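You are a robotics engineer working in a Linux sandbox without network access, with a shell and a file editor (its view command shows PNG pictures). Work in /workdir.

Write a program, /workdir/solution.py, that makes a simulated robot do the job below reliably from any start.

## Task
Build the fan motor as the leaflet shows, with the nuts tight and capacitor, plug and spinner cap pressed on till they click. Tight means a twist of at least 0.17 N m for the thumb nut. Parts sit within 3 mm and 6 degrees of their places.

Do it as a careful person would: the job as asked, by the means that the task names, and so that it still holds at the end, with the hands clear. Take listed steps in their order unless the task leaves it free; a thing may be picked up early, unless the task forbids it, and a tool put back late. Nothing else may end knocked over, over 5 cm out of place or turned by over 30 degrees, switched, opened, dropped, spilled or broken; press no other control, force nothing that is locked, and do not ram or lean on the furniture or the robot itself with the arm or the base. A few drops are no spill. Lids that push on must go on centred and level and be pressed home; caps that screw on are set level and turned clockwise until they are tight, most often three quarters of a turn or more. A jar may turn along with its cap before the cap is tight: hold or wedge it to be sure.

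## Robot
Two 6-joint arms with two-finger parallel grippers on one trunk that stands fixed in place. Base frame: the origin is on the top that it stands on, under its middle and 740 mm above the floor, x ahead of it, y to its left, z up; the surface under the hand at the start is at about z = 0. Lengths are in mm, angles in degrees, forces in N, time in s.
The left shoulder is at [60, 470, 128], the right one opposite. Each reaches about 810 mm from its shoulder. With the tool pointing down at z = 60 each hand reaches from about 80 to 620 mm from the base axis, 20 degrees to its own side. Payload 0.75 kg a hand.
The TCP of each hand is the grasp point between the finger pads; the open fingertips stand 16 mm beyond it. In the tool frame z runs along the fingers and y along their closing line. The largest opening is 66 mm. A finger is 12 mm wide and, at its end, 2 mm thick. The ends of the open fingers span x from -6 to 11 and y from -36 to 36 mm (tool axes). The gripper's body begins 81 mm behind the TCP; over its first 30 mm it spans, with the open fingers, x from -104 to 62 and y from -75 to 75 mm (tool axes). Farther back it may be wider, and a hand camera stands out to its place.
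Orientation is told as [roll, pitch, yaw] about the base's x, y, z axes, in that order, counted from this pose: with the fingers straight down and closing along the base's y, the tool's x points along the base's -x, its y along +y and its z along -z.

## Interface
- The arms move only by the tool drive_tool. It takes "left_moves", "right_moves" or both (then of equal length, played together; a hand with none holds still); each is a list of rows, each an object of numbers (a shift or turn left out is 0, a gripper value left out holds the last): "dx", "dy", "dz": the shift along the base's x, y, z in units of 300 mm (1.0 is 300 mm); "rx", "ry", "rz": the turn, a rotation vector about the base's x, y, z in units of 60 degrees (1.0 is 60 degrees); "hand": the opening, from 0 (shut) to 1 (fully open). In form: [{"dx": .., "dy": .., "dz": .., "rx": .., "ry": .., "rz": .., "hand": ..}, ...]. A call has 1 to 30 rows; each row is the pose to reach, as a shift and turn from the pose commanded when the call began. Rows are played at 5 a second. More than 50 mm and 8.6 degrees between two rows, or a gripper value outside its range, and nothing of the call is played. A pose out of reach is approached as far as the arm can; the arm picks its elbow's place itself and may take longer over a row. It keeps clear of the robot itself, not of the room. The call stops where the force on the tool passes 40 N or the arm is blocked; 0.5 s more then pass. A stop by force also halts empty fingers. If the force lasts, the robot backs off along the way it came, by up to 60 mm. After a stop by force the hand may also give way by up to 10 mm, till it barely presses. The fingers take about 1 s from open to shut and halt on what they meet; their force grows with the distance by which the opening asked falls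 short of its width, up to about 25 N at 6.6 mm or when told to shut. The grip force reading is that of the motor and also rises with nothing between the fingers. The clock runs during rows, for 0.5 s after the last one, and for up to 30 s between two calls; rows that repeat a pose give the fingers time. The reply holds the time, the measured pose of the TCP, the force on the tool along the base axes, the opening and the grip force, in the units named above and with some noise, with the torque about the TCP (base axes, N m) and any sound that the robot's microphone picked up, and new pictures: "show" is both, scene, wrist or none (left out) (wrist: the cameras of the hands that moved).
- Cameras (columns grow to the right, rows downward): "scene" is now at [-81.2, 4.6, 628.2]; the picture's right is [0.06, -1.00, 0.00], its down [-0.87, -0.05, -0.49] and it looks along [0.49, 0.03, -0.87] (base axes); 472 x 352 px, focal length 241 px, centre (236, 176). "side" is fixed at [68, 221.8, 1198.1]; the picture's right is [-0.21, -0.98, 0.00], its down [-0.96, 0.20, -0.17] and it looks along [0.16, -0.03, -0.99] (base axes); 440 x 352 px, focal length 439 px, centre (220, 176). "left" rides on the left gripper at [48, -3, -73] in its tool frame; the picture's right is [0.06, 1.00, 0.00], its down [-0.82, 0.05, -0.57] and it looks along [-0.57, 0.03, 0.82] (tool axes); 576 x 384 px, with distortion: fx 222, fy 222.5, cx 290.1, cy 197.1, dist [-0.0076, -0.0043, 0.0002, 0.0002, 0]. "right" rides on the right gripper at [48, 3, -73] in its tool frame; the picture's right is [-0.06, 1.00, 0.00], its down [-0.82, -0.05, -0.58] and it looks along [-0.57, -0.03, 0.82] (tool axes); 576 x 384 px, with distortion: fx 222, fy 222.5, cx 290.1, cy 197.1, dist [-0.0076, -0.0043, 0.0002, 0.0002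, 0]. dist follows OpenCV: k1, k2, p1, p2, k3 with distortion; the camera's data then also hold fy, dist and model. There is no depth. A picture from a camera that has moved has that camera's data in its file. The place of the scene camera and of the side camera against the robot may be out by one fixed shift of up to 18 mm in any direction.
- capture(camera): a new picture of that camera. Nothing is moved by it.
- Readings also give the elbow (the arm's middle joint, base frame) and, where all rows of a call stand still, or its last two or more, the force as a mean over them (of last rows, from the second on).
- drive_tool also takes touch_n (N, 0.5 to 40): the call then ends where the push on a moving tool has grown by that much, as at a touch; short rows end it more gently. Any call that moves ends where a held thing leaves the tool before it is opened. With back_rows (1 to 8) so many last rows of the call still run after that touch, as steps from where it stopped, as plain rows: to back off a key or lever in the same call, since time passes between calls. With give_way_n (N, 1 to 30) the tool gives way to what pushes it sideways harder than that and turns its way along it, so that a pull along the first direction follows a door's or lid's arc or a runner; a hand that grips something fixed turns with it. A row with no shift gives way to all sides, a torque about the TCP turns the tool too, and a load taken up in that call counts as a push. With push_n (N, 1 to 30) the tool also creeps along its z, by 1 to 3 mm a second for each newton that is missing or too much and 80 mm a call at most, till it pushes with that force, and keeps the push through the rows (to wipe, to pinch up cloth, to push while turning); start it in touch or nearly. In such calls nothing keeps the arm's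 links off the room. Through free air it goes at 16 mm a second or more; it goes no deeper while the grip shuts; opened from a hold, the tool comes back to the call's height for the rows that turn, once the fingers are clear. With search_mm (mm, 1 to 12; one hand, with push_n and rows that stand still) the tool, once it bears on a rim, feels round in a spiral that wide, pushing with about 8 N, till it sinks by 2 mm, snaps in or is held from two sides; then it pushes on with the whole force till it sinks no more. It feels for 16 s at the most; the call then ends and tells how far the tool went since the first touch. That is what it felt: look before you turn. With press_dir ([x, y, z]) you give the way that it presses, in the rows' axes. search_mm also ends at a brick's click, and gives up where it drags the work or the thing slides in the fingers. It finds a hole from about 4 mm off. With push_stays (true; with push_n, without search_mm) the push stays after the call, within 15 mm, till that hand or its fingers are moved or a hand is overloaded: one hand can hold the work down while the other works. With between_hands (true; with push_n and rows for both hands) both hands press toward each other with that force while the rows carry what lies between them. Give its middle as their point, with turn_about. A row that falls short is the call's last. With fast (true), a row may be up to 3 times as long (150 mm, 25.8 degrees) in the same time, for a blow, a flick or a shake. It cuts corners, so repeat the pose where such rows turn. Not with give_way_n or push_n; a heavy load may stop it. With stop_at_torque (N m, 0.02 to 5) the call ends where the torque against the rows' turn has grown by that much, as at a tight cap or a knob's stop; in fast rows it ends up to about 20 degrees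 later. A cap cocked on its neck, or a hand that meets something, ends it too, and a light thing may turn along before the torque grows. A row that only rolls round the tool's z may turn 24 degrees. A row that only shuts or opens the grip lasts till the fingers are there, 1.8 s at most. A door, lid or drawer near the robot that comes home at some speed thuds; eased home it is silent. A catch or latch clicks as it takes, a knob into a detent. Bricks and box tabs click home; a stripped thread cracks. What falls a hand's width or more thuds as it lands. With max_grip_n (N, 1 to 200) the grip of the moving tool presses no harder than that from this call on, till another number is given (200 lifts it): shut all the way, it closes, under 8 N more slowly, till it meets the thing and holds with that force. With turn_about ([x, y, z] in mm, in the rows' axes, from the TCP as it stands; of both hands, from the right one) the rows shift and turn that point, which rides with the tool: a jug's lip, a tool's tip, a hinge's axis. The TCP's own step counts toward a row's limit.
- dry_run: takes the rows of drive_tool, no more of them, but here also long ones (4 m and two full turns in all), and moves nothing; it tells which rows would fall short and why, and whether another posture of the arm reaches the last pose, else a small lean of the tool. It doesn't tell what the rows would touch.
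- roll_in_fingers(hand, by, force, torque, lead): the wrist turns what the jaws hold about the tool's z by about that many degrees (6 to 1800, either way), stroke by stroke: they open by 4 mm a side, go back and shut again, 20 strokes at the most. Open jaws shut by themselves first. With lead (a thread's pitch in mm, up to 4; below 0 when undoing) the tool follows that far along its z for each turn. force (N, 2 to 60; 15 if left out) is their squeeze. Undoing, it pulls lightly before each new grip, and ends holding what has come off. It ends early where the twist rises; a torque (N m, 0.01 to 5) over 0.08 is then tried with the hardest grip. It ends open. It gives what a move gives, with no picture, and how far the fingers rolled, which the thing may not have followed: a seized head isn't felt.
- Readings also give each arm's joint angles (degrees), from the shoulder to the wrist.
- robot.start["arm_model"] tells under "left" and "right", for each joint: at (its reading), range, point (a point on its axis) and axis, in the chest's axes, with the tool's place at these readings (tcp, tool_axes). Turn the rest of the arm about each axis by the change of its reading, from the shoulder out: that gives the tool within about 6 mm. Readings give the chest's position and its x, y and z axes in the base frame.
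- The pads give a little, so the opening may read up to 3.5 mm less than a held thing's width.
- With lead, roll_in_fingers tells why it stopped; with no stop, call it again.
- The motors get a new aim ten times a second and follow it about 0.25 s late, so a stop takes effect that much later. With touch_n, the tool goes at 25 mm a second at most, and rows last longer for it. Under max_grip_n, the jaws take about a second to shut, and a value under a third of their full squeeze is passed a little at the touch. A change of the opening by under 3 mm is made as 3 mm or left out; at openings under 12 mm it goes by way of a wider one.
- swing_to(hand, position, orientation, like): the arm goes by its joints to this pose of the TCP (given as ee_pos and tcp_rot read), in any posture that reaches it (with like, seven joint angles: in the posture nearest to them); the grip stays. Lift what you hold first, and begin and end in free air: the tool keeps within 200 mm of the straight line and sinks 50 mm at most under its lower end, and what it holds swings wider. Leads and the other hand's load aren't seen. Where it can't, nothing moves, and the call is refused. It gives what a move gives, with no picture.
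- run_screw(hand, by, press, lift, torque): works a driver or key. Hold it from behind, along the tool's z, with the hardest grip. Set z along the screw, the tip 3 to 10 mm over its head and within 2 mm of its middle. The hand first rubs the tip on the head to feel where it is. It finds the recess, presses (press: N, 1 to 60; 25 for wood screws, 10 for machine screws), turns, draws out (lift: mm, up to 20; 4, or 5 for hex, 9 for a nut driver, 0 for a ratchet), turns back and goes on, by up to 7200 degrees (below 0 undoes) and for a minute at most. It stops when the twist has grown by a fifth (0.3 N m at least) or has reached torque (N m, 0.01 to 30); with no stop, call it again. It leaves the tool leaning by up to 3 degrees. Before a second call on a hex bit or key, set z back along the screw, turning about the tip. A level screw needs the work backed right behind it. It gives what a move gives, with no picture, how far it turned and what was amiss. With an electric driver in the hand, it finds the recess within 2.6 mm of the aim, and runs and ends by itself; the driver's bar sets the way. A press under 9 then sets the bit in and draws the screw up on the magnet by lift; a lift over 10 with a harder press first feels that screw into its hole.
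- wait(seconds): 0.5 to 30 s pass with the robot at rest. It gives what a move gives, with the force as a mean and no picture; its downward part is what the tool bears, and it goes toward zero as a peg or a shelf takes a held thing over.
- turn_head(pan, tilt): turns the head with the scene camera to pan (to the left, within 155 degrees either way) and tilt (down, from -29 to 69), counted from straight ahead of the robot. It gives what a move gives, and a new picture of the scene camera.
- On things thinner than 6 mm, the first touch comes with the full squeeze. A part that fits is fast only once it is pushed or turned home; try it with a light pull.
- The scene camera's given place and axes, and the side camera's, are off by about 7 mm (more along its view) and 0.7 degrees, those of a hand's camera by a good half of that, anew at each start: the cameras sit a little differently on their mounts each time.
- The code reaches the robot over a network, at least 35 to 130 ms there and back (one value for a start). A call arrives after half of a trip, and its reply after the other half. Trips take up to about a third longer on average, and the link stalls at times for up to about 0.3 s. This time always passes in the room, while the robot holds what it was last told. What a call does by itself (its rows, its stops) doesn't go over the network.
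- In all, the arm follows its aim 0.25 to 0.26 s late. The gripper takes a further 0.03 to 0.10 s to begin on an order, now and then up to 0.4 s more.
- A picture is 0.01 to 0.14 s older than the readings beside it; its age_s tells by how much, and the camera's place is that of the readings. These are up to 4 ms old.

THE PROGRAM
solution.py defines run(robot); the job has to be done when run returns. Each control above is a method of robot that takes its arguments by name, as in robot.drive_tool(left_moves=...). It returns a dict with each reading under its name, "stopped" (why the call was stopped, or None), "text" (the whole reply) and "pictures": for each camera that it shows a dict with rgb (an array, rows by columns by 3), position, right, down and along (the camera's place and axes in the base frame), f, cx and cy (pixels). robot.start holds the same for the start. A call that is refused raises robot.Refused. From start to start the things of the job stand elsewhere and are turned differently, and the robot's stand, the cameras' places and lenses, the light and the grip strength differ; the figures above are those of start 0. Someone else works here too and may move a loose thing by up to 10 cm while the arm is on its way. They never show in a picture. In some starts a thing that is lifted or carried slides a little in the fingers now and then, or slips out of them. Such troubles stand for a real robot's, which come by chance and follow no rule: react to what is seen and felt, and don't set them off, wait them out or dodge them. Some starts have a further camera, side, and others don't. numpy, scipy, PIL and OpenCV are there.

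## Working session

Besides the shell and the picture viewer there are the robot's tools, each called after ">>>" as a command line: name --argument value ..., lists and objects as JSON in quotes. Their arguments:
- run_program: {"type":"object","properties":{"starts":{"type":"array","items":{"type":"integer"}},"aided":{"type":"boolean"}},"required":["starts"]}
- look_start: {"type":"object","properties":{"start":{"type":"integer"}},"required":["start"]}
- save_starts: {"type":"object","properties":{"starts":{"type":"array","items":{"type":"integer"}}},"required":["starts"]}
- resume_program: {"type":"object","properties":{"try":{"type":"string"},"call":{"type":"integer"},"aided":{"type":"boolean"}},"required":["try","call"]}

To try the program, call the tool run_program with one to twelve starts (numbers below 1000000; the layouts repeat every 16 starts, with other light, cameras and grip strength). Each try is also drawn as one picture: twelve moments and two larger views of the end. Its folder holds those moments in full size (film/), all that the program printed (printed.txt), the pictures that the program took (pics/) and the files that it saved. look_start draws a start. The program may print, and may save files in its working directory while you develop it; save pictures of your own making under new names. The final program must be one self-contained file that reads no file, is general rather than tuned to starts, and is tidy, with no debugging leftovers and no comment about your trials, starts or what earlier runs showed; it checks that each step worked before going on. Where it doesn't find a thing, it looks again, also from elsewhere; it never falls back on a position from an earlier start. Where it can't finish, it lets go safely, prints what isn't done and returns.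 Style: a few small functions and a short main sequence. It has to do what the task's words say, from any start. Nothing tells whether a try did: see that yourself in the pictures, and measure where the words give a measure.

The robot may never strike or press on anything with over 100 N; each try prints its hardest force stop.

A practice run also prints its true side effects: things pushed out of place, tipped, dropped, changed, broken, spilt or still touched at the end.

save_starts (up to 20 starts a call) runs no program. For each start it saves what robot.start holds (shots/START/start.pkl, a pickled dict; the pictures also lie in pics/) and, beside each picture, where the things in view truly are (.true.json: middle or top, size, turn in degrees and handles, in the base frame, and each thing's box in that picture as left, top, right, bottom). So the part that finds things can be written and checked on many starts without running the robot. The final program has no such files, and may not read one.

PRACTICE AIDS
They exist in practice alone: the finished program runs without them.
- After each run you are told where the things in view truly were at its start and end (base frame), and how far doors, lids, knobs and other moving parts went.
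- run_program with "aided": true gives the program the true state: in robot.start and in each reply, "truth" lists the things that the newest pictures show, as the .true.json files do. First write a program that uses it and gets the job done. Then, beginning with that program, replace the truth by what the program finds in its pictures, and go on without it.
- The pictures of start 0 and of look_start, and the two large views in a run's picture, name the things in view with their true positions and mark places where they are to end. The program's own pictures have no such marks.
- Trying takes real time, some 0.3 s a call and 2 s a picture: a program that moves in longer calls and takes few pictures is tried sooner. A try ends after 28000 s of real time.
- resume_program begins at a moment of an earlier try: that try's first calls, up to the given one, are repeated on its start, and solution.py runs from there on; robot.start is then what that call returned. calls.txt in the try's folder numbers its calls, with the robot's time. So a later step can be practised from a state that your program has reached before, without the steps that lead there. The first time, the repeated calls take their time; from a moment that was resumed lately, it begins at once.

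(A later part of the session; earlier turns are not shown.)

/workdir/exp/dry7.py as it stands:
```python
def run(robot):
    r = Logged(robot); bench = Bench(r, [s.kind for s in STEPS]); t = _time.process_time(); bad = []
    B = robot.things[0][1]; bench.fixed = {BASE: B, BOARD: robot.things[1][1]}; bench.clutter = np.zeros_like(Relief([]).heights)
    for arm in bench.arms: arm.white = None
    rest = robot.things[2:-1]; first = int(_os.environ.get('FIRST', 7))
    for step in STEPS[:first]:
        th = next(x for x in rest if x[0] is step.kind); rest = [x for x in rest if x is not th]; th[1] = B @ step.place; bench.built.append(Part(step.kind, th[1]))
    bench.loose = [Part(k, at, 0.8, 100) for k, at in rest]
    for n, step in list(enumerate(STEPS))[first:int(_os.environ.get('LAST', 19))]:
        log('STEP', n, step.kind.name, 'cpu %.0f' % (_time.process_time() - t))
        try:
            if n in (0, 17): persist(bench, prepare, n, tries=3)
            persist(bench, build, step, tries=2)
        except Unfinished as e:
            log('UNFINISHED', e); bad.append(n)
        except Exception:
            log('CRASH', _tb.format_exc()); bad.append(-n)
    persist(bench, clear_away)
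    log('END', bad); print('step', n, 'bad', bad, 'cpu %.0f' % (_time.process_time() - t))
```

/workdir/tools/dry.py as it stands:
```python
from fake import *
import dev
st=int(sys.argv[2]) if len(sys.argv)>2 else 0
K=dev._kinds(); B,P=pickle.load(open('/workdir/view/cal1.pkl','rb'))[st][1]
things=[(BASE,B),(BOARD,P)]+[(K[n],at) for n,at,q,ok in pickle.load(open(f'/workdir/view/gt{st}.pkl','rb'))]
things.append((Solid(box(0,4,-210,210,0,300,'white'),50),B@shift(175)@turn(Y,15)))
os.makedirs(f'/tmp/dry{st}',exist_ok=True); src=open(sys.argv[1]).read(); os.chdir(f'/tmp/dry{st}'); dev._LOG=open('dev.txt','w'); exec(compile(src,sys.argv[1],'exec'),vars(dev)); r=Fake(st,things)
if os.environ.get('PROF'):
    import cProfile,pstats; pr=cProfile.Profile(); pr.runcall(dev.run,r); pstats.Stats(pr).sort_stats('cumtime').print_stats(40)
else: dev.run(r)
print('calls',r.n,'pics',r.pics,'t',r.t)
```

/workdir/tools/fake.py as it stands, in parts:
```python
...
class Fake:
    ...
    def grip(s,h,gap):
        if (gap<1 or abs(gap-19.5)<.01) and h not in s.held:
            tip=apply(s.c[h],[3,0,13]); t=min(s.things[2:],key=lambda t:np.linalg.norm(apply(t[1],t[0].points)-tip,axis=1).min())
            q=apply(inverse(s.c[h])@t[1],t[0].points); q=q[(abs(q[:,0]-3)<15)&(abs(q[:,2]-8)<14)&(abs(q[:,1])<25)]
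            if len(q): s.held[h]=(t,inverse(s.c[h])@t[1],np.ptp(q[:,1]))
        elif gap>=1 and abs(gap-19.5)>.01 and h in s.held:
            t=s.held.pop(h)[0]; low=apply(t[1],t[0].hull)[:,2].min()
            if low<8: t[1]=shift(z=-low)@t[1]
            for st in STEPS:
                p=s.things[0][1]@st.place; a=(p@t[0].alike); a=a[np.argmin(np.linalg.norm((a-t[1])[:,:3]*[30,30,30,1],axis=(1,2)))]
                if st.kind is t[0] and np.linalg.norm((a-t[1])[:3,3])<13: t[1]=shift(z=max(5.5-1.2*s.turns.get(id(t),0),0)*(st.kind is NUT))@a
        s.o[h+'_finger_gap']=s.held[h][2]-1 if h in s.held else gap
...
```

```bash
cd /workdir; sed -i 's/abs(gap-19.5)/abs(gap-18.7)/g' tools/fake.py; cat src/i_bench.py
```

```text
# ---------------------------------------------------------------- the bench and what lies on it

def hand_pose(x, y, z, yaw=0, tilt=0):
    return shift(x, y, z) @ turn(Z, yaw) @ turn(Y, -tilt) @ FINGERS_DOWN


PARKED = {'left': hand_pose(250, 420, 260, -20), 'right': hand_pose(250, -400, 260, 20)}
OVERVIEW = {
    'left': ((310, 170, 220, 0, 5), (310, 30, 210, 0, 10), (160, 20, 210, 0, 0), (240, 90, 210, -90, 10),
             (290, 230, 210, -90, 20), (330, 190, 210, -180, 0), (280, 90, 210, 80, 0), (150, 170, 220, 0, -10),
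             (260, 340, 220, 0, -5), (330, 500, 220, 0, 0)),
    'right': ((320, -260, 220, 0, 5), (150, -220, 220, 0, -10), (300, -200, 210, -80, 0), (300, -60, 210, 0, 10),
              (230, 20, 210, 45, 25), (270, 30, 210, 85, 25), (320, -50, 210, 130, 15)),
}
SURE, LIKELY = 0.6, 0.48
TABLE = (30, -480), (640, 720)
LOOKS = np.array([turn(Y, tilt) @ FINGERS_DOWN @ shift(-8, 0, -away) for away in (85, 130, 190) for tilt in (0, 20, -20)])

# The paints that give some kinds away, and the inner and outer radius of the ring that these paints fill.
LARGE_KINDS = (((IMPELLER,), ('blue',), 0, 86), ((YOKE,), ('iron', 'black', 'grey'), 39, 54),
               ((SHIELD,), ('grey', 'steel', 'white'), 45, 54), ((ROTOR,), ('steel', 'grey', 'iron'), 0, 21))
SMALL_KINDS = (((RED_POLE, YELLOW_POLE), ('red', 'copper'), 0, 12), ((YELLOW_POLE, NUT, SPACER), ('brass', 'yellow'), 0, 9),
               ((BEARING, PLUG, CAP, CAPACITOR, COLLAR), ('white', 'grey', 'steel', 'black', 'iron'), 0, 15))


class Bench:
    """The two arms, and what is known of the table: fixed things, built-in parts, loose parts and other clutter."""

    def __init__(self, robot, needed):
        self.left, self.right = self.arms = Arm(robot, 'left'), Arm(robot, 'right')
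        self.needed, self.working = collections.Counter(needed), self.left
        self.fixed, self.leaflets, self.built, self.loose, self.lost = {}, [], [], [], []
        self.clutter, self.bumps = 160, 0

    def things(self, but=None):
        return [*self.fixed.items(), *[(part.kind, part.at) for part in self.leaflets + self.built + self.loose if part is not but]]

    def near(self, spot, but=None):
        """The known things close enough to a spot to hide it or show behind it."""
        return [(kind, at) for kind, at in self.things(but) if np.linalg.norm((at[:3, 3] - spot)[:2]) < kind.radius + 70]

    def relief(self, but=None):
        """What the hand keeps clear of; a lost part may still be where it was."""
        lost = [(part.kind, part.at) for part in self.lost if part.kind in self.missing()]
        return Relief([MAST] + self.things(but) + lost, self.clutter)

    def ground(self):
        return Relief([*self.fixed.items(), *[(part.kind, part.at) for part in self.built]])

    def missing(self):
        return self.needed - collections.Counter(part.kind for part in self.loose + self.built + [arm.load for arm in self.arms] if part)

    def go(self, arm, goal, **options):
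        """Takes a hand to a pose over whatever is in the way, or may have been put there; the other hand makes room."""
        if arm is not self.working:
            self.go(self.working, PARKED[self.working.side])
            self.working = arm
        tallest = max(kind.corners[:, 2].max() for kind in [RED_POLE, *self.missing(), *[part.kind for part in self.loose]])
        if arm.drive(route(arm, goal, self.relief(), tallest + 25 + 50 * min(self.bumps, 2)), **options):
            self.bumps += 1
            arm.move(shift(z=30) @ arm.tool)
            raise Mishap('the hand met something on its way')
        if np.linalg.norm((arm.tool - goal)[:3, 3]) > 60:
            arm.shunned.append(goal)
            raise Mishap('the arm could not get past the robot itself')

    def look(self, arm, goal, **options):
        self.go(arm, goal, show='wrist', **options)
        return seen_by(arm)

    def look_at(self, spot, views):
        """A close view of a spot, from another side than the views that there are."""
        relief, choices = self.relief(), []
        tools = shift(*spot + 12 * Z) @ YAWS[:, None] @ LOOKS
        rays = apply(tools.reshape(-1, 4, 4), self.left.mount[:3, 3]) - (spot + 12 * Z)
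        sight = spot + 12 * Z + rays[:, None] * np.linspace(0.15, 0.8, 14)[:, None]
        cost = np.linalg.norm(rays, axis=1) / 60 + 2 * np.any(relief.under(sight) > sight[..., 2].clip(70), axis=1)
        cost += 3 * (relief.under(tools[..., :3, 3], 75) > tools[..., 2, 3] - 2 * TIP).ravel()
        for view in close_views(views, spot):
            cost += 3 * (1 - np.linalg.norm(unit(rays) - unit(view.at[:3, 3] - spot), axis=1) / 0.45).clip(0)
        for arm in self.arms:
            total = cost + costs(arm, tools @ shift(z=10), 66, relief).ravel() + 1.5 * (arm is not self.working)
            choices.append((total.min(), arm, tools.reshape(-1, 4, 4)[total.argmin()]))
        total, arm, tool = min(choices, key=lambda choice: choice[0])
        return [self.look(arm, tool, opening=66)] if np.isfinite(total) else []

    def look_closer(self, spots, views):
        """More views, till each spot shows in two close ones."""
        views, waiting = list(views), [spot for spot in spots for _ in range(2)]
        while waiting:
            arm = self.working
            spot = waiting.pop(np.argmin([np.linalg.norm(spot - arm.tool[:3, 3]) + 900 * (arm.sign * spot[1] < -40) for spot in waiting]))
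            if len(close_views(views, spot)) < 2:
                views += self.look_at(spot, views)
        return views

    def overview(self):
        """Views of the whole table, from a little elsewhere each time."""
        views, aside = [], shift(*RANDOM.uniform(-20, 20, 2) * bool(self.fixed), 30 * bool(self.built))
        for arm in sorted(self.arms, key=lambda arm: arm.sign):
            views += [self.look(arm, aside @ hand_pose(*place), opening=66) for place in OVERVIEW[arm.side]]
            arm.white = np.median([view.table for view in views if view.arm is arm], axis=0)
        for view in views:
            view.table = view.table_colour(view.arm.white)
        return views

    def survey(self):
        """Looks the whole table over for the parts that are missing or in doubt."""
        views = self.overview()
        if not self.fixed:
            self.fixed = Calibration(self.arms, views).places
            self.leaflets = [Part(LEAFLET, at) for at in Hints(views, self.things(), (340, -800), TABLE[1], 4).leaflets()]
        self.loose = [part for part in self.loose if part.quality > SURE]
        hints = Hints(views, self.things(), *TABLE)
        self.take_stock(hints, views, LARGE_KINDS)
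        self.clutter = hints.heights()
        spots = itertools.islice(hints.spots(self.missing_paints(), 0, 12), self.missing().total() + 6)
        views = self.look_closer(spots, views)
        hints = Hints(views, self.things(), *TABLE)
        self.take_stock(hints, views, LARGE_KINDS + SMALL_KINDS)
        self.clutter = hints.heights()

    def take_inventory(self):
        """Surveys the table till all parts are known, as one may be moved meanwhile; doubtful ones get another look."""
        for _ in range(3):
            self.survey()
            for part in [part for part in self.loose if part.quality < SURE]:
                self.loose.remove(part)
                self.search(part)
            log('INVENTORY', len(self.loose), 'missing', [kind.name for kind in self.missing()])
            if not self.missing():
                return

    def search(self, lost):
        """Looks for a part that has gone missing: on the motor if it last was there, then farther and farther around."""
        spot, views, ground = lost.middle * [1, 1, 0], [], self.ground()
        self.lost = [Part(lost.kind, ground.settle(lost.kind, lost.at))]
        if ground.under(spot, 9) > 22:
            views = self.look_closer([self.lost[0].middle], [])
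            seen = [track(lost.kind, view, at, stiffness(3, 5), self.near(spot)) for view in views for at in (lost.at, self.lost[0].at)]
            log('  on the motor', np.array([part.quality for part in seen]))
            self.loose += sorted((part for part in seen if part.quality > SURE - 0.05), key=lambda part: part.quality)[-1:]
        for radius, count in ((0, 1), (85, 4), (175, 6)):
            if self.missing():
                for at in YAWS[::len(YAWS) // count]:
                    views += self.look_at(spot + radius * at[:3, 0], views)
                bounds = np.clip(spot[:2] + np.outer([-1, 1], max(radius, 60) + 90), (-120, TABLE[0][1]), TABLE[1])
                hints = Hints(views, self.things(), *bounds)
                views = self.look_closer(itertools.islice(hints.spots(self.missing_paints(), 0, 12), 2 + count // 6), views)
                self.take_stock(Hints(views, self.things(), *bounds), views, LARGE_KINDS + SMALL_KINDS)

    def missing_paints(self):
        return {paint for kinds, paints, _, _ in LARGE_KINDS + SMALL_KINDS if set(kinds) & set(self.missing()) for paint in paints}

    def take_stock(self, hints, views, groups):
        """Adds the missing parts of these groups that the views show."""
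        ground, leaflets = self.ground(), Relief([(part.kind, part.at) for part in self.leaflets])
        for part in self.loose:
            hints.forget(part.kind, part.at)
        found = []
        for kinds, *marks in groups:
            wanted = collections.Counter({kind: self.missing()[kind] for kind in kinds})
            for spot in itertools.islice(hints.spots(*marks), wanted.total() + 6):
                if not +wanted:
                    break
                parts = [part for part in recognise(kinds, views, spot, ground, self.near(spot))
                         if part.quality > LIKELY and leaflets.under(part.middle) < 30]
                log('  spot', spot[:2], *[f'{p.kind.name} q {p.quality:.2f} ev {p.evidence:.0f} {p.middle.round()} t{angle_between(p.at[:3, 2], Z):.0f};' for p in parts[:2]])
                if parts and (parts[0].quality > SURE + 0.05 or any(map(parts[0].overlaps, found))):
                    hints.forget(parts[0].kind, parts[0].at)
                    wanted[parts[0].kind] -= parts[0].quality > SURE
                found += parts
        found = [part for part in found if all(part.evidence > 0.75 * other.evidence for other in found if part.overlaps(other))]
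        for part in sorted(found, key=lambda part: -part.quality - np.log(abs(part.evidence))):
            if self.missing()[part.kind] and not any(map(part.overlaps, self.loose)):
                self.loose.append(part)
                hints.forget(part.kind, part.at)


def seen_by(arm):
    pictures = arm.reply['pictures'] or arm.robot.capture(camera=arm.side)['pictures']
    return View(arm, pictures[arm.side])


def close_views(views, spot):
    near = [view for view in views if np.linalg.norm(view.at[:3, 3] - spot) < 235 and view.shows(spot + 15 * DIRECTIONS[70::5]).all()]
    return best_views(near, spot, 15, 2) if near else []
```

```bash
cd /workdir; FIRST=12 LAST=14 timeout 550 python3 tools/dry.py exp/dry7.py 0 2>&1 | tail -30; grep -v "trim off" /tmp/dry0/dev.txt | tail -60 | cut -c1-200
```

```text
step 13 bad [] cpu 14
calls 102 pics 10 t 198.80000000000018
[10 20s]   dipped 10.8 [ 0.21 -0.32  3.84 -0.79 -0.46  0.  ] push -0.2
[10 20s]  PECK thumb nut (0, 0) height 3.8 IN
[12 22s]    base share 0.55 len 760 [-0.02 -0.04 -0.04 -0.02  0.01  0.05]
[12 22s]  SEEN thumb nut released at 3.8 [1.34 1.29 1.29] [ 0.    0.05  5.19 -0.08  0.14 -0.12] OFF 
[19 31s]    gripped [-0.08 -0.13 -0.09] gap 22.2 force 0.0 [0.0, -0.01, 0.01] [-0.3, 0.6, -0.2]
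[20 35s]   ROLLED fast [-0.23  0.    9.89] roll -159.7 gap 22.2 [0.0, -0.01, 0.01] [-0.3, 0.6, -0.2]  
[23 40s]    gripped [-0.06 -0.17 -0.11] gap 22.2 force 0.0 [0.0, -0.01, 0.01] [-0.3, 0.6, -0.2]
[24 44s]   ROLLED fast [-0.23  0.    9.89] roll -159.7 gap 22.2 [0.0, -0.01, 0.01] [-0.3, 0.6, -0.2]  
[27 49s]    gripped [-0.06 -0.17 -0.11] gap 22.2 force 0.0 [0.0, -0.01, 0.01] [-0.3, 0.6, -0.2]
[28 52s]   ROLLED fast [-0.23  0.    9.89] roll -159.7 gap 22.2 [0.0, -0.01, 0.01] [-0.3, 0.6, -0.2] snap 
[31 58s]    gripped [-0.06 -0.17 -0.11] gap 22.2 force 0.0 [0.0, -0.01, 0.01] [-0.3, 0.6, -0.2]
[32 61s]   ROLLED fast [-0.23  0.    9.89] roll -159.7 gap 22.2 [0.0, -0.01, 0.01] [-0.3, 0.6, -0.2]  
[35 66s]    gripped [-0.06 -0.17 -0.11] gap 22.2 force 0.0 [0.0, -0.01, 0.01] [-0.3, 0.6, -0.2]
[36 70s]   ROLLED fast [-0.23  0.    9.89] roll -159.7 gap 22.2 [0.0, -0.01, 0.01] [-0.3, 0.6, -0.2]  
[39 75s]    gripped [-0.06 -0.17 -0.11] gap 22.2 force 0.0 [0.0, -0.01, 0.01] [-0.3, 0.6, -0.2]
[40 79s]    STOP torque
[40 79s]   ROLLED fast [-0.23  0.    9.89] roll -159.7 gap 22.2 [0.0, -0.01, 0.01] [-0.3, 0.6, -0.2]  
[46 85s]    gripped [ 1.2   3.37 -2.82] gap 22.3 force 0.0 [0.0, -0.01, 0.01] [-0.3, 0.6, -0.2]
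[47 90s]    STOP torque
[47 90s]   ROLLED slow [-2.06 -2.93  2.33] roll -98.8 gap 22.3 [0.0, -0.01, 0.01] [-0.3, 0.6, -0.2]  
[48 93s]    STOP torque
[48 93s]   ROLLED more [-2.18 -2.67  2.44] roll -114.8 gap 22.3 [0.0, -0.01, 0.01] [-0.3, 0.6, -0.2]  
[50 95s]    base share 0.68 len 1145 [-0.02 -0.01 -0.    0.01 -0.02  0.  ]
[50 95s]  SEEN thumb nut released at 0.0 [1.3] [-0.09 -0.03  0.06  0.04  0.03  0.13] sits 
[50 95s] STEP 13 thumb nut cpu 6
[50 95s]  fitting 0.04165746141612253 0.0 23.0 0.4
[50 95s]  plans [1.08]
[50 95s]  plan thumb nut [204.76 133.02   6.67] direct left cost 1.1 lean 8 width 23 tool tilt 7
[51 99s]    refit thumb nut q 1.22 [0.73 0.72] [ 0.13  0.03  0.43  0.03 -0.18 -0.21]
[53 102s]    at grip [-0.15 -0.13  0.04  0.    0.03  0.1 ] push -0.2
[54 103s]    gripped gap 22.0 (width 23.0) force 0.0
[55 105s]    hold thumb nut gap 22.0 len 312 [0.83] [-0.15  0.14  0.38 -0.05 -0.02  0.  ] 
[57 111s]    hold thumb nut gap 22.0 len 307 [0.85] [-0.09  0.05  0.11 -0.09 -0.18  0.04] 
[57 111s]    base share 0.64 len 1067 [ 0.    0.13 -0.21 -0.01 -0.05 -0.05]
[59 112s]   over rim 10.8 [-0.05  0.1  14.04  0.25 -0.26 -0.03] push -0.2
[60 114s]   dipped 10.8 [-0.43 -0.19  3.76 -0.47  0.71 -0.03] push -0.2
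[60 114s]  PECK thumb nut (0, 0) height 3.8 IN
[62 117s]    base share 0.59 len 1181 [-0.01  0.15 -0.25  0.02 -0.03 -0.04]
[62 117s]  SEEN thumb nut released at 3.6 [1.29 1.24 1.24] [ 0.07 -0.01  5.3  -0.06 -0.04  0.54] OFF 
[69 127s]    gripped [ 0.15  0.06 -0.12] gap 22.1 force 0.0 [0.0, -0.01, 0.01] [-0.3, 0.6, -0.2]
[70 130s]   ROLLED fast [-0.32  0.52  9.76] roll -159.8 gap 22.1 [0.0, -0.01, 0.01] [-0.3, 0.6, -0.2] snap 
[73 136s]    gripped [ 0.26  0.1  -0.24] gap 22.1 force 0.0 [0.0, -0.01, 0.01] [-0.3, 0.6, -0.2]
[74 139s]   ROLLED fast [-0.32  0.52  9.76] roll -159.8 gap 22.1 [0.0, -0.01, 0.01] [-0.3, 0.6, -0.2]  
[77 144s]    gripped [ 0.26  0.1  -0.24] gap 22.1 force 0.0 [0.0, -0.01, 0.01] [-0.3, 0.6, -0.2]
[78 148s]   ROLLED fast [-0.32  0.52  9.76] roll -159.8 gap 22.1 [0.0, -0.01, 0.01] [-0.3, 0.6, -0.2]  
[81 153s]    gripped [ 0.26  0.1  -0.24] gap 22.1 force 0.0 [0.0, -0.01, 0.01] [-0.3, 0.6, -0.2]
[82 157s]   ROLLED fast [-0.32  0.52  9.76] roll -159.8 gap 22.1 [0.0, -0.01, 0.01] [-0.3, 0.6, -0.2]  
[85 162s]    gripped [ 0.26  0.1  -0.24] gap 22.1 force 0.0 [0.0, -0.01, 0.01] [-0.3, 0.6, -0.2]
[86 165s]   ROLLED fast [-0.32  0.52  9.76] roll -159.8 gap 22.1 [0.0, -0.01, 0.01] [-0.3, 0.6, -0.2]  
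[89 171s]    gripped [ 0.26  0.1  -0.24] gap 22.1 force 0.0 [0.0, -0.01, 0.01] [-0.3, 0.6, -0.2]
[90 174s]    STOP torque
[90 174s]   ROLLED fast [-0.32  0.52  9.76] roll -159.8 gap 22.1 [0.0, -0.01, 0.01] [-0.3, 0.6, -0.2]  
[96 181s]    gripped [-0.61  0.19 -0.48] gap 22.2 force 0.0 [0.0, -0.01, 0.01] [-0.3, 0.6, -0.2]
[97 187s]    STOP torque
[97 187s]   ROLLED slow [-0.48 -0.36  5.52] roll -13.2 gap 22.2 [0.0, -0.01, 0.01] [-0.3, 0.6, -0.2]  
[98 189s]    STOP torque
[98 189s]   ROLLED more [-1.15  0.57  5.52] roll -28.9 gap 22.2 [0.0, -0.01, 0.01] [-0.3, 0.6, -0.2] snap 
[100 192s]    base share 0.61 len 640 [0.03 0.1  0.01 0.03 0.01 0.03]
[100 192s]  SEEN thumb nut released at 0.0 [1.31] [ 0.04 -0.05  0.04  0.07  0.05 -0.07] sits 
[102 199s] END []
```

```bash
cd /workdir; grep -n "^\[4[0-9] " /tmp/dry0/dev.txt | cut -c1-220; cat src/h_plan.py
```

```text
41:[40 79s]    STOP torque
42:[40 79s]   ROLLED fast [-0.23  0.    9.89] roll -159.7 gap 22.2 [0.0, -0.01, 0.01] [-0.3, 0.6, -0.2]  
43:[41 80s]     trim off [-0.24  0.    0.11] tilt [ 0.01 -0.02  0.  ] lead [ 0.   -0.67  0.   -0.    0.    0.  ] push -0.2
44:[42 81s]     trim off [-0.26 -1.15  8.34] tilt [ 1.6  -1.07  0.  ] lead [ 0.87 -0.68 -2.43 -1.8   3.25  1.9 ] push -0.2
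45:[43 82s]     trim off [ 0.59 -0.41 12.36] tilt [ 4.24 -1.88  0.02] lead [ 0.25 -1.01 -0.6  -0.27  0.29  0.35] push -0.2
46:[44 83s]     trim off [ 0.34 -2.04  3.3 ] tilt [ 5.46 -1.4   0.06] lead [ 0.25 -0.96 -0.61 -0.27  0.29  0.35] push -0.2
47:[46 85s]    gripped [ 1.2   3.37 -2.82] gap 22.3 force 0.0 [0.0, -0.01, 0.01] [-0.3, 0.6, -0.2]
48:[47 90s]    STOP torque
49:[47 90s]   ROLLED slow [-2.06 -2.93  2.33] roll -98.8 gap 22.3 [0.0, -0.01, 0.01] [-0.3, 0.6, -0.2]  
50:[48 93s]    STOP torque
51:[48 93s]   ROLLED more [-2.18 -2.67  2.44] roll -114.8 gap 22.3 [0.0, -0.01, 0.01] [-0.3, 0.6, -0.2]  


# ---------------------------------------------------------------- grips, and room for the hand

TIP = 16
PADS = np.array([3.25, 0, 12.0])
APPROACH = 36
SPARE_OPENING = 10
YAWS = np.array([turn(Z, yaw) for yaw in range(0, 360, 30)])
MAST = Solid(tube(0, 34, 0, 700, 'black'), 50), np.eye(4)

Grips = collections.namedtuple('Grips', 'holds widths leans halfway costs')


def pinch(height, width, depths, heading=0, radius=0, cost=0.0, leans=(0, 143)):
    """Grips on a point of a thing, closing along its y turned by a heading. The fingertips go by each of the depths
    beyond the point, and the hand leans from the thing's axis by so many degrees at least and at most."""
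    point = turn(Z, heading) @ shift(0, radius, height)
    return [(point @ turn(Y, lean) @ half @ FINGERS_DOWN @ shift(-PADS[0], 0, depth - TIP), width, abs(lean),
             35 < abs(lean) < 55, cost + 0.4 * n) for lean in np.arange(-180, 180, 7.5) if leans[0] <= abs(lean) <= leans[1]
            for half in QUARTERS[::2] for n, depth in enumerate(depths)]


def endwise(length, depth):
    """Grips on both ends of a thing that lies on its side."""
    return [(turn(Z, angle) @ shift(z=length / 2) @ turn(X, 90) @ half @ FINGERS_DOWN @ shift(-PADS[0], 0, depth - TIP), length, 90, False, 2.0)
            for angle in range(0, 360, 15) for half in QUARTERS[::2]]


def grips(*pinches):
    return Grips(*map(np.array, zip(*itertools.chain(*pinches))))


POLE_GRIPS = grips(*[pinch(height, 13.2, (depth,), 90, leans=leans) for height, depth, leans in
                     ((44.5, 3, (0, 25)), (46, 3, (30, 60)), (46, -4, (65, 90)), (5, -4, (90, 115)), (5, 2, (120, 143)))],
                   pinch(44.5, 27.6, (3, -1), cost=0.5), endwise(51, 3))
GRIPS = {
    BEARING: grips(pinch(6.5, 30, (1.6,), leans=(0, 30)), pinch(5, 30, (2.5, 1), leans=(35, 90)), endwise(9, 3)),
    YOKE: grips(pinch(17, 27.2, (8,), -45, 53.6, leans=(0, 30))),
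    RED_POLE: POLE_GRIPS,
    YELLOW_POLE: POLE_GRIPS,
    ROTOR: grips(pinch(128, 8, (8,), leans=(0, 30)), pinch(34, 41.6, (6,), cost=1, leans=(45, 90))),
    SPACER: grips(pinch(7, 18, (3, 1)), endwise(14, 4)),
    SHIELD: grips(pinch(32, 39.8, (6,), leans=(0, 15))),
    NUT: grips(pinch(9.5, 23, (3.5, 1)), endwise(14.6, 4)),
    PLUG: grips(pinch(20, 24, (4, 1, -1.5), 90), pinch(20, 11.6, (4,), cost=0.3), endwise(28, 4)),
    CAPACITOR: grips(pinch(21, 38, (5, 2, 0), 90), pinch(21, 15.6, (5,), cost=0.3), endwise(30, 4)),
    COLLAR: grips(pinch(5.5, 22, (2.8, 1)), endwise(10, 4)),
    IMPELLER: grips(pinch(22, 42, (4.5,), -105, leans=(0, 15))),
    CAP: grips(pinch(8, 26, (4, 1)), endwise(23, 5)),
}


def hand_shape():
    """Points on the hand, each with the way it goes as the hand opens, in groups. Each group comes with the margins
    in mm, to the side and below, from those that it must keep to those that it had better keep."""
    def spaced(corners, step=8):
        lines = [np.linspace(a, b, int(np.linalg.norm(a - b, axis=-1).max() / step) + 2) for a, b in zip(corners, corners[1:])]
        return np.concatenate([line[:-1] for line in lines] + [corners[-1:]])

    def shell(*spans):
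        points = np.array(list(itertools.product(*(np.linspace(a, b, (b - a) // 13 + 2) for a, b in spans))))
        return points[np.isin(points[:, 0], spans[0]) | np.isin(points[:, 1], spans[1]) | (points[:, 2] == spans[2][1])]

    loops = [loop for corners in finger_corners(0.01) for loop in spaced(corners.reshape(-1, 4, 3))]
    fingers = np.concatenate([spaced(np.r_[loop, loop[:1]], 8 if loop[0, 2] < -10 else 4)[:-1] for loop in loops])
    ways, low = np.sign(fingers) * Y / 2, fingers[:, 2] > -10
    body = np.concatenate([shell((-38, 30), (-75, 75), (-110, -81)), shell((-105, -38), (-27, 27), (-145, -88)),
                           shell((30, 62), (-14, 14), (-110, -66)), *[ring(50, z, 10) for z in (-160, -200, -240)]])
    return [(((-1.5, -2.5), (0, -1.2), (1.5, 0.7), (3, 0.7), (6, 0.7)), fingers[low], ways[low]),
            (((0, -1), (1.5, 1), (3, 1.5), (6, 2), (12, 3)), fingers[~low], ways[~low]),
            (((3, -1), (6, 2), (9, 4.5), (12, 8), (24, 13)), body, 0 * body)]


HAND = hand_shape()


def costs(arm, tools, openings, relief):
    """How awkward each of these tool poses is; infinite where it is out of reach or the hand has no room."""
    shape = tools.shape[:-2]
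    tools, openings = tools.reshape(-1, 4, 4), np.broadcast_to(openings, shape).ravel()
    total = np.where((tools[:, 2, 2] < -0.5) & (np.abs(tools[:, 2, 1]) < 0.5), 1 + tools[:, 2, 2] + 2 * np.abs(tools[:, 2, 1]), np.inf)
    fine = np.flatnonzero(np.isfinite(total))
    if len(fine):
        joints, spare = arm.solve(tools[fine])
        spare = np.minimum(spare, arm.solve(tools[fine] @ shift(z=-APPROACH))[1])
        total[fine] += np.where(spare < 2, np.inf, (14 - spare).clip(0) / 10)
        total[fine] += np.abs(joints - arm.joints).max(axis=1) / 400 + np.abs(joints[:, 3]) / 200
    for shunned in arm.shunned:
        total += 3 * (np.linalg.norm((tools - shunned)[:, :3] * [80, 80, 80, 1], axis=(1, 2)) < 45)
    for margins, points, ways in HAND:
        fine = np.flatnonzero(np.isfinite(total))
        for chunk in np.array_split(fine, len(fine) // 400 + 1):
            spots = apply(np.float32(tools[chunk]), np.float32(points + ways * openings[chunk, None, None]))
            cells = relief.cells(spots)
            for (aside, below), cost in zip(margins, (np.inf, 15, 4, 0.6, 0.25)):
                total[chunk[np.any(relief.grown(aside)[cells] + below > spots[..., 2], axis=-1)]] += cost
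    return total.reshape(shape)


def roomy(arm, tool, openings, relief):
    """The widest of these openings that isn't awkward at a tool pose."""
    openings = np.minimum(openings, 66)
    return openings[np.argmin(costs(arm, np.array([tool] * len(openings)), openings, relief) - openings / 60)]


def via(arm, end, height, pull):
    """The highest tool pose within reach, up to a height, over a spot so many mm nearer the shoulder than a pose."""
    inward = pull * unit((arm.shoulder - end[:3, 3]) * [1, 1, 0])
    rungs = np.array([shift(*inward + up * Z) @ end for up in np.linspace(max(height - end[2, 3], 0), 0, 12)] + [end])
    joints, spare = arm.solve(rungs)
    fine = (spare > 0) & (np.abs(joints[:, 5] - joints[-1, 5]) < 90)
    return rungs[fine.argmax()] if fine.any() else end


def route(arm, goal, relief, floor):
    """Joint angles along a short way to a tool pose that keeps the hand and its load clear of things, and that
    crosses the table no lower than the floor. Near the mast it may swing out round it."""
    points = np.concatenate([points + ways * arm.gap for _, points, ways in HAND]
                            + ([apply(arm.load.at, arm.load.kind.hull)] if arm.load else []))
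    ends, best = (arm.tool, goal), (np.inf, None)
    swings = (0, 10, 22) if max(arm.joints[0], arm.solve(goal)[0][0]) > 78 else (0,)
    for detour, height, pull, swing in sorted((height + 2 * pull + 6 * swing, height, pull, swing) for height in range(0, 360, 30)
                                              for pull in (0, 30, 90) for swing in swings):
        if detour / 100 > best[0] or 0 < height <= min(end[2, 3] for end in ends):
            continue
        first, second = (via(arm, end, height, pull) for end in ends)
        up, joints = arm.line(first, arm.joints), arm.solve(second)[0]
        count = int(max(np.abs(joints - up[-1]).max() / 5, np.linalg.norm(first - second) / 15, swing)) + 2
        across = np.linspace(up[-1], joints, count)
        across[:, 0] -= swing * np.sin(np.linspace(0, np.pi, count))
        path = up + list(across) + arm.line(goal, joints)
        spots = apply(np.array([arm.chain(angles)[0] for angles in path]), points)
        cost = detour / 100 + sum(weight * np.any(relief.under(spots, margin) + margin > spots[..., 2], axis=1).sum()
                                  for margin, weight in ((0, 30), (6, 3), (13.5, 0.5)))
        if np.linalg.norm((ends[0] - goal)[:2, 3]) > 40:
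            too_low = (floor - spots[len(up):len(up) + count, :, 2].min(axis=1)).clip(0)
            cost += too_low.max() / 50 + too_low.mean() / 20
        best = min(best, (cost, path), key=lambda pair: pair[0])
    return best[1]


def resting(kind):
    """The poses in which a kind of thing can be set down with its middle over the origin; the upright ones first."""
    alike = kind.alike[::ROUND // 2] if kind.round else kind.alike
    turned = [rest @ same for rest in kind.rests for same in alike]
    poses = [shift(*-apply(at, kind.middle)[:2], -apply(at, kind.hull)[:, 2].min()) @ at for at in turned]
    return np.array(poses), np.arange(len(poses)) < len(alike)


def free_spots(arms, relief, radius, near):
    """Poses on flat tops with room for a thing of this radius that these arms reach, and what each costs."""
    flat = (relief.heights < 12.5) & (cv2.dilate(relief.heights, None) == cv2.erode(relief.heights, None))
    grid = np.mgrid[110:440:6, -150:440:6, :1].reshape(3, -1).T * 1.0
    room = cv2.distanceTransform(np.uint8(flat), cv2.DIST_L2, 5)[relief.cells(grid)] * relief.CELL - radius
    cost = np.where(room > 3, (45 - room).clip(0) / 20, np.inf) + np.linalg.norm(grid - near, axis=1) / 300
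    cost += sum(relief.under(grid, margin) > 95 for margin in (60, 110))
    for arm in arms:
        reach = np.linalg.norm((grid - arm.shoulder)[:, :2], axis=1)
        cost += ((reach - 520).clip(0) / 50) ** 2 + (260 - reach).clip(0) / 30
    chosen = []
    while len(chosen) < 10 and np.isfinite(cost.min()):
        spot = grid[cost.argmin()]
        chosen.append((shift(*spot[:2], relief.under(spot)), cost.min()))
        cost[np.linalg.norm(grid - spot, axis=1) < 35] = np.inf
    if not chosen:
        raise Unfinished('there is no free spot to put a part down')
    return map(np.array, zip(*chosen))
```

```bash
cd /workdir; cat exp/e11.py; cat tools/mk.sh; bash tools/mk.sh exp/e11.py; python3 -c "import ast;ast.parse(open('solution.py').read())"; wc solution.py
```

```text
def run(robot):
    r = Logged(robot); bench = Bench(r, [s.kind for s in STEPS]); t = _time.process_time(); bad = []
    persist(bench, Bench.take_inventory)
    for p in bench.loose: log(p.kind.name, p.middle, 'q %.2f' % p.quality, 'tilt %.0f' % angle_between(p.at[:3, 2], Z))
    for n, step in enumerate(STEPS):
        log('STEP', n, step.kind.name, 'cpu %.0f' % (_time.process_time() - t)); checkpoint(bench, f's{n}')
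        try:
            if n in (0, 17): persist(bench, prepare, n, tries=3)
            persist(bench, build, step, tries=6)
        except Unfinished as e:
            log('UNFINISHED', e); bad.append(n)
            if n in (0, 1, 6, 9): break
        except Exception:
            log('CRASH', _tb.format_exc()); bad.append(-n)
            if n in (0, 1, 6, 9): break
        if r.t > 3500: bad.append('late'); break
    persist(bench, clear_away)
    log('END', bad); print('step', n, 'bad', bad, 'cpu %.0f' % (_time.process_time() - t))
#!/bin/bash
# usage: mk.sh exp/e4.py
cd /workdir; cat src/*.py tools/devlog.py $1 > solution.py
  2200  15633 123449 solution.py
```

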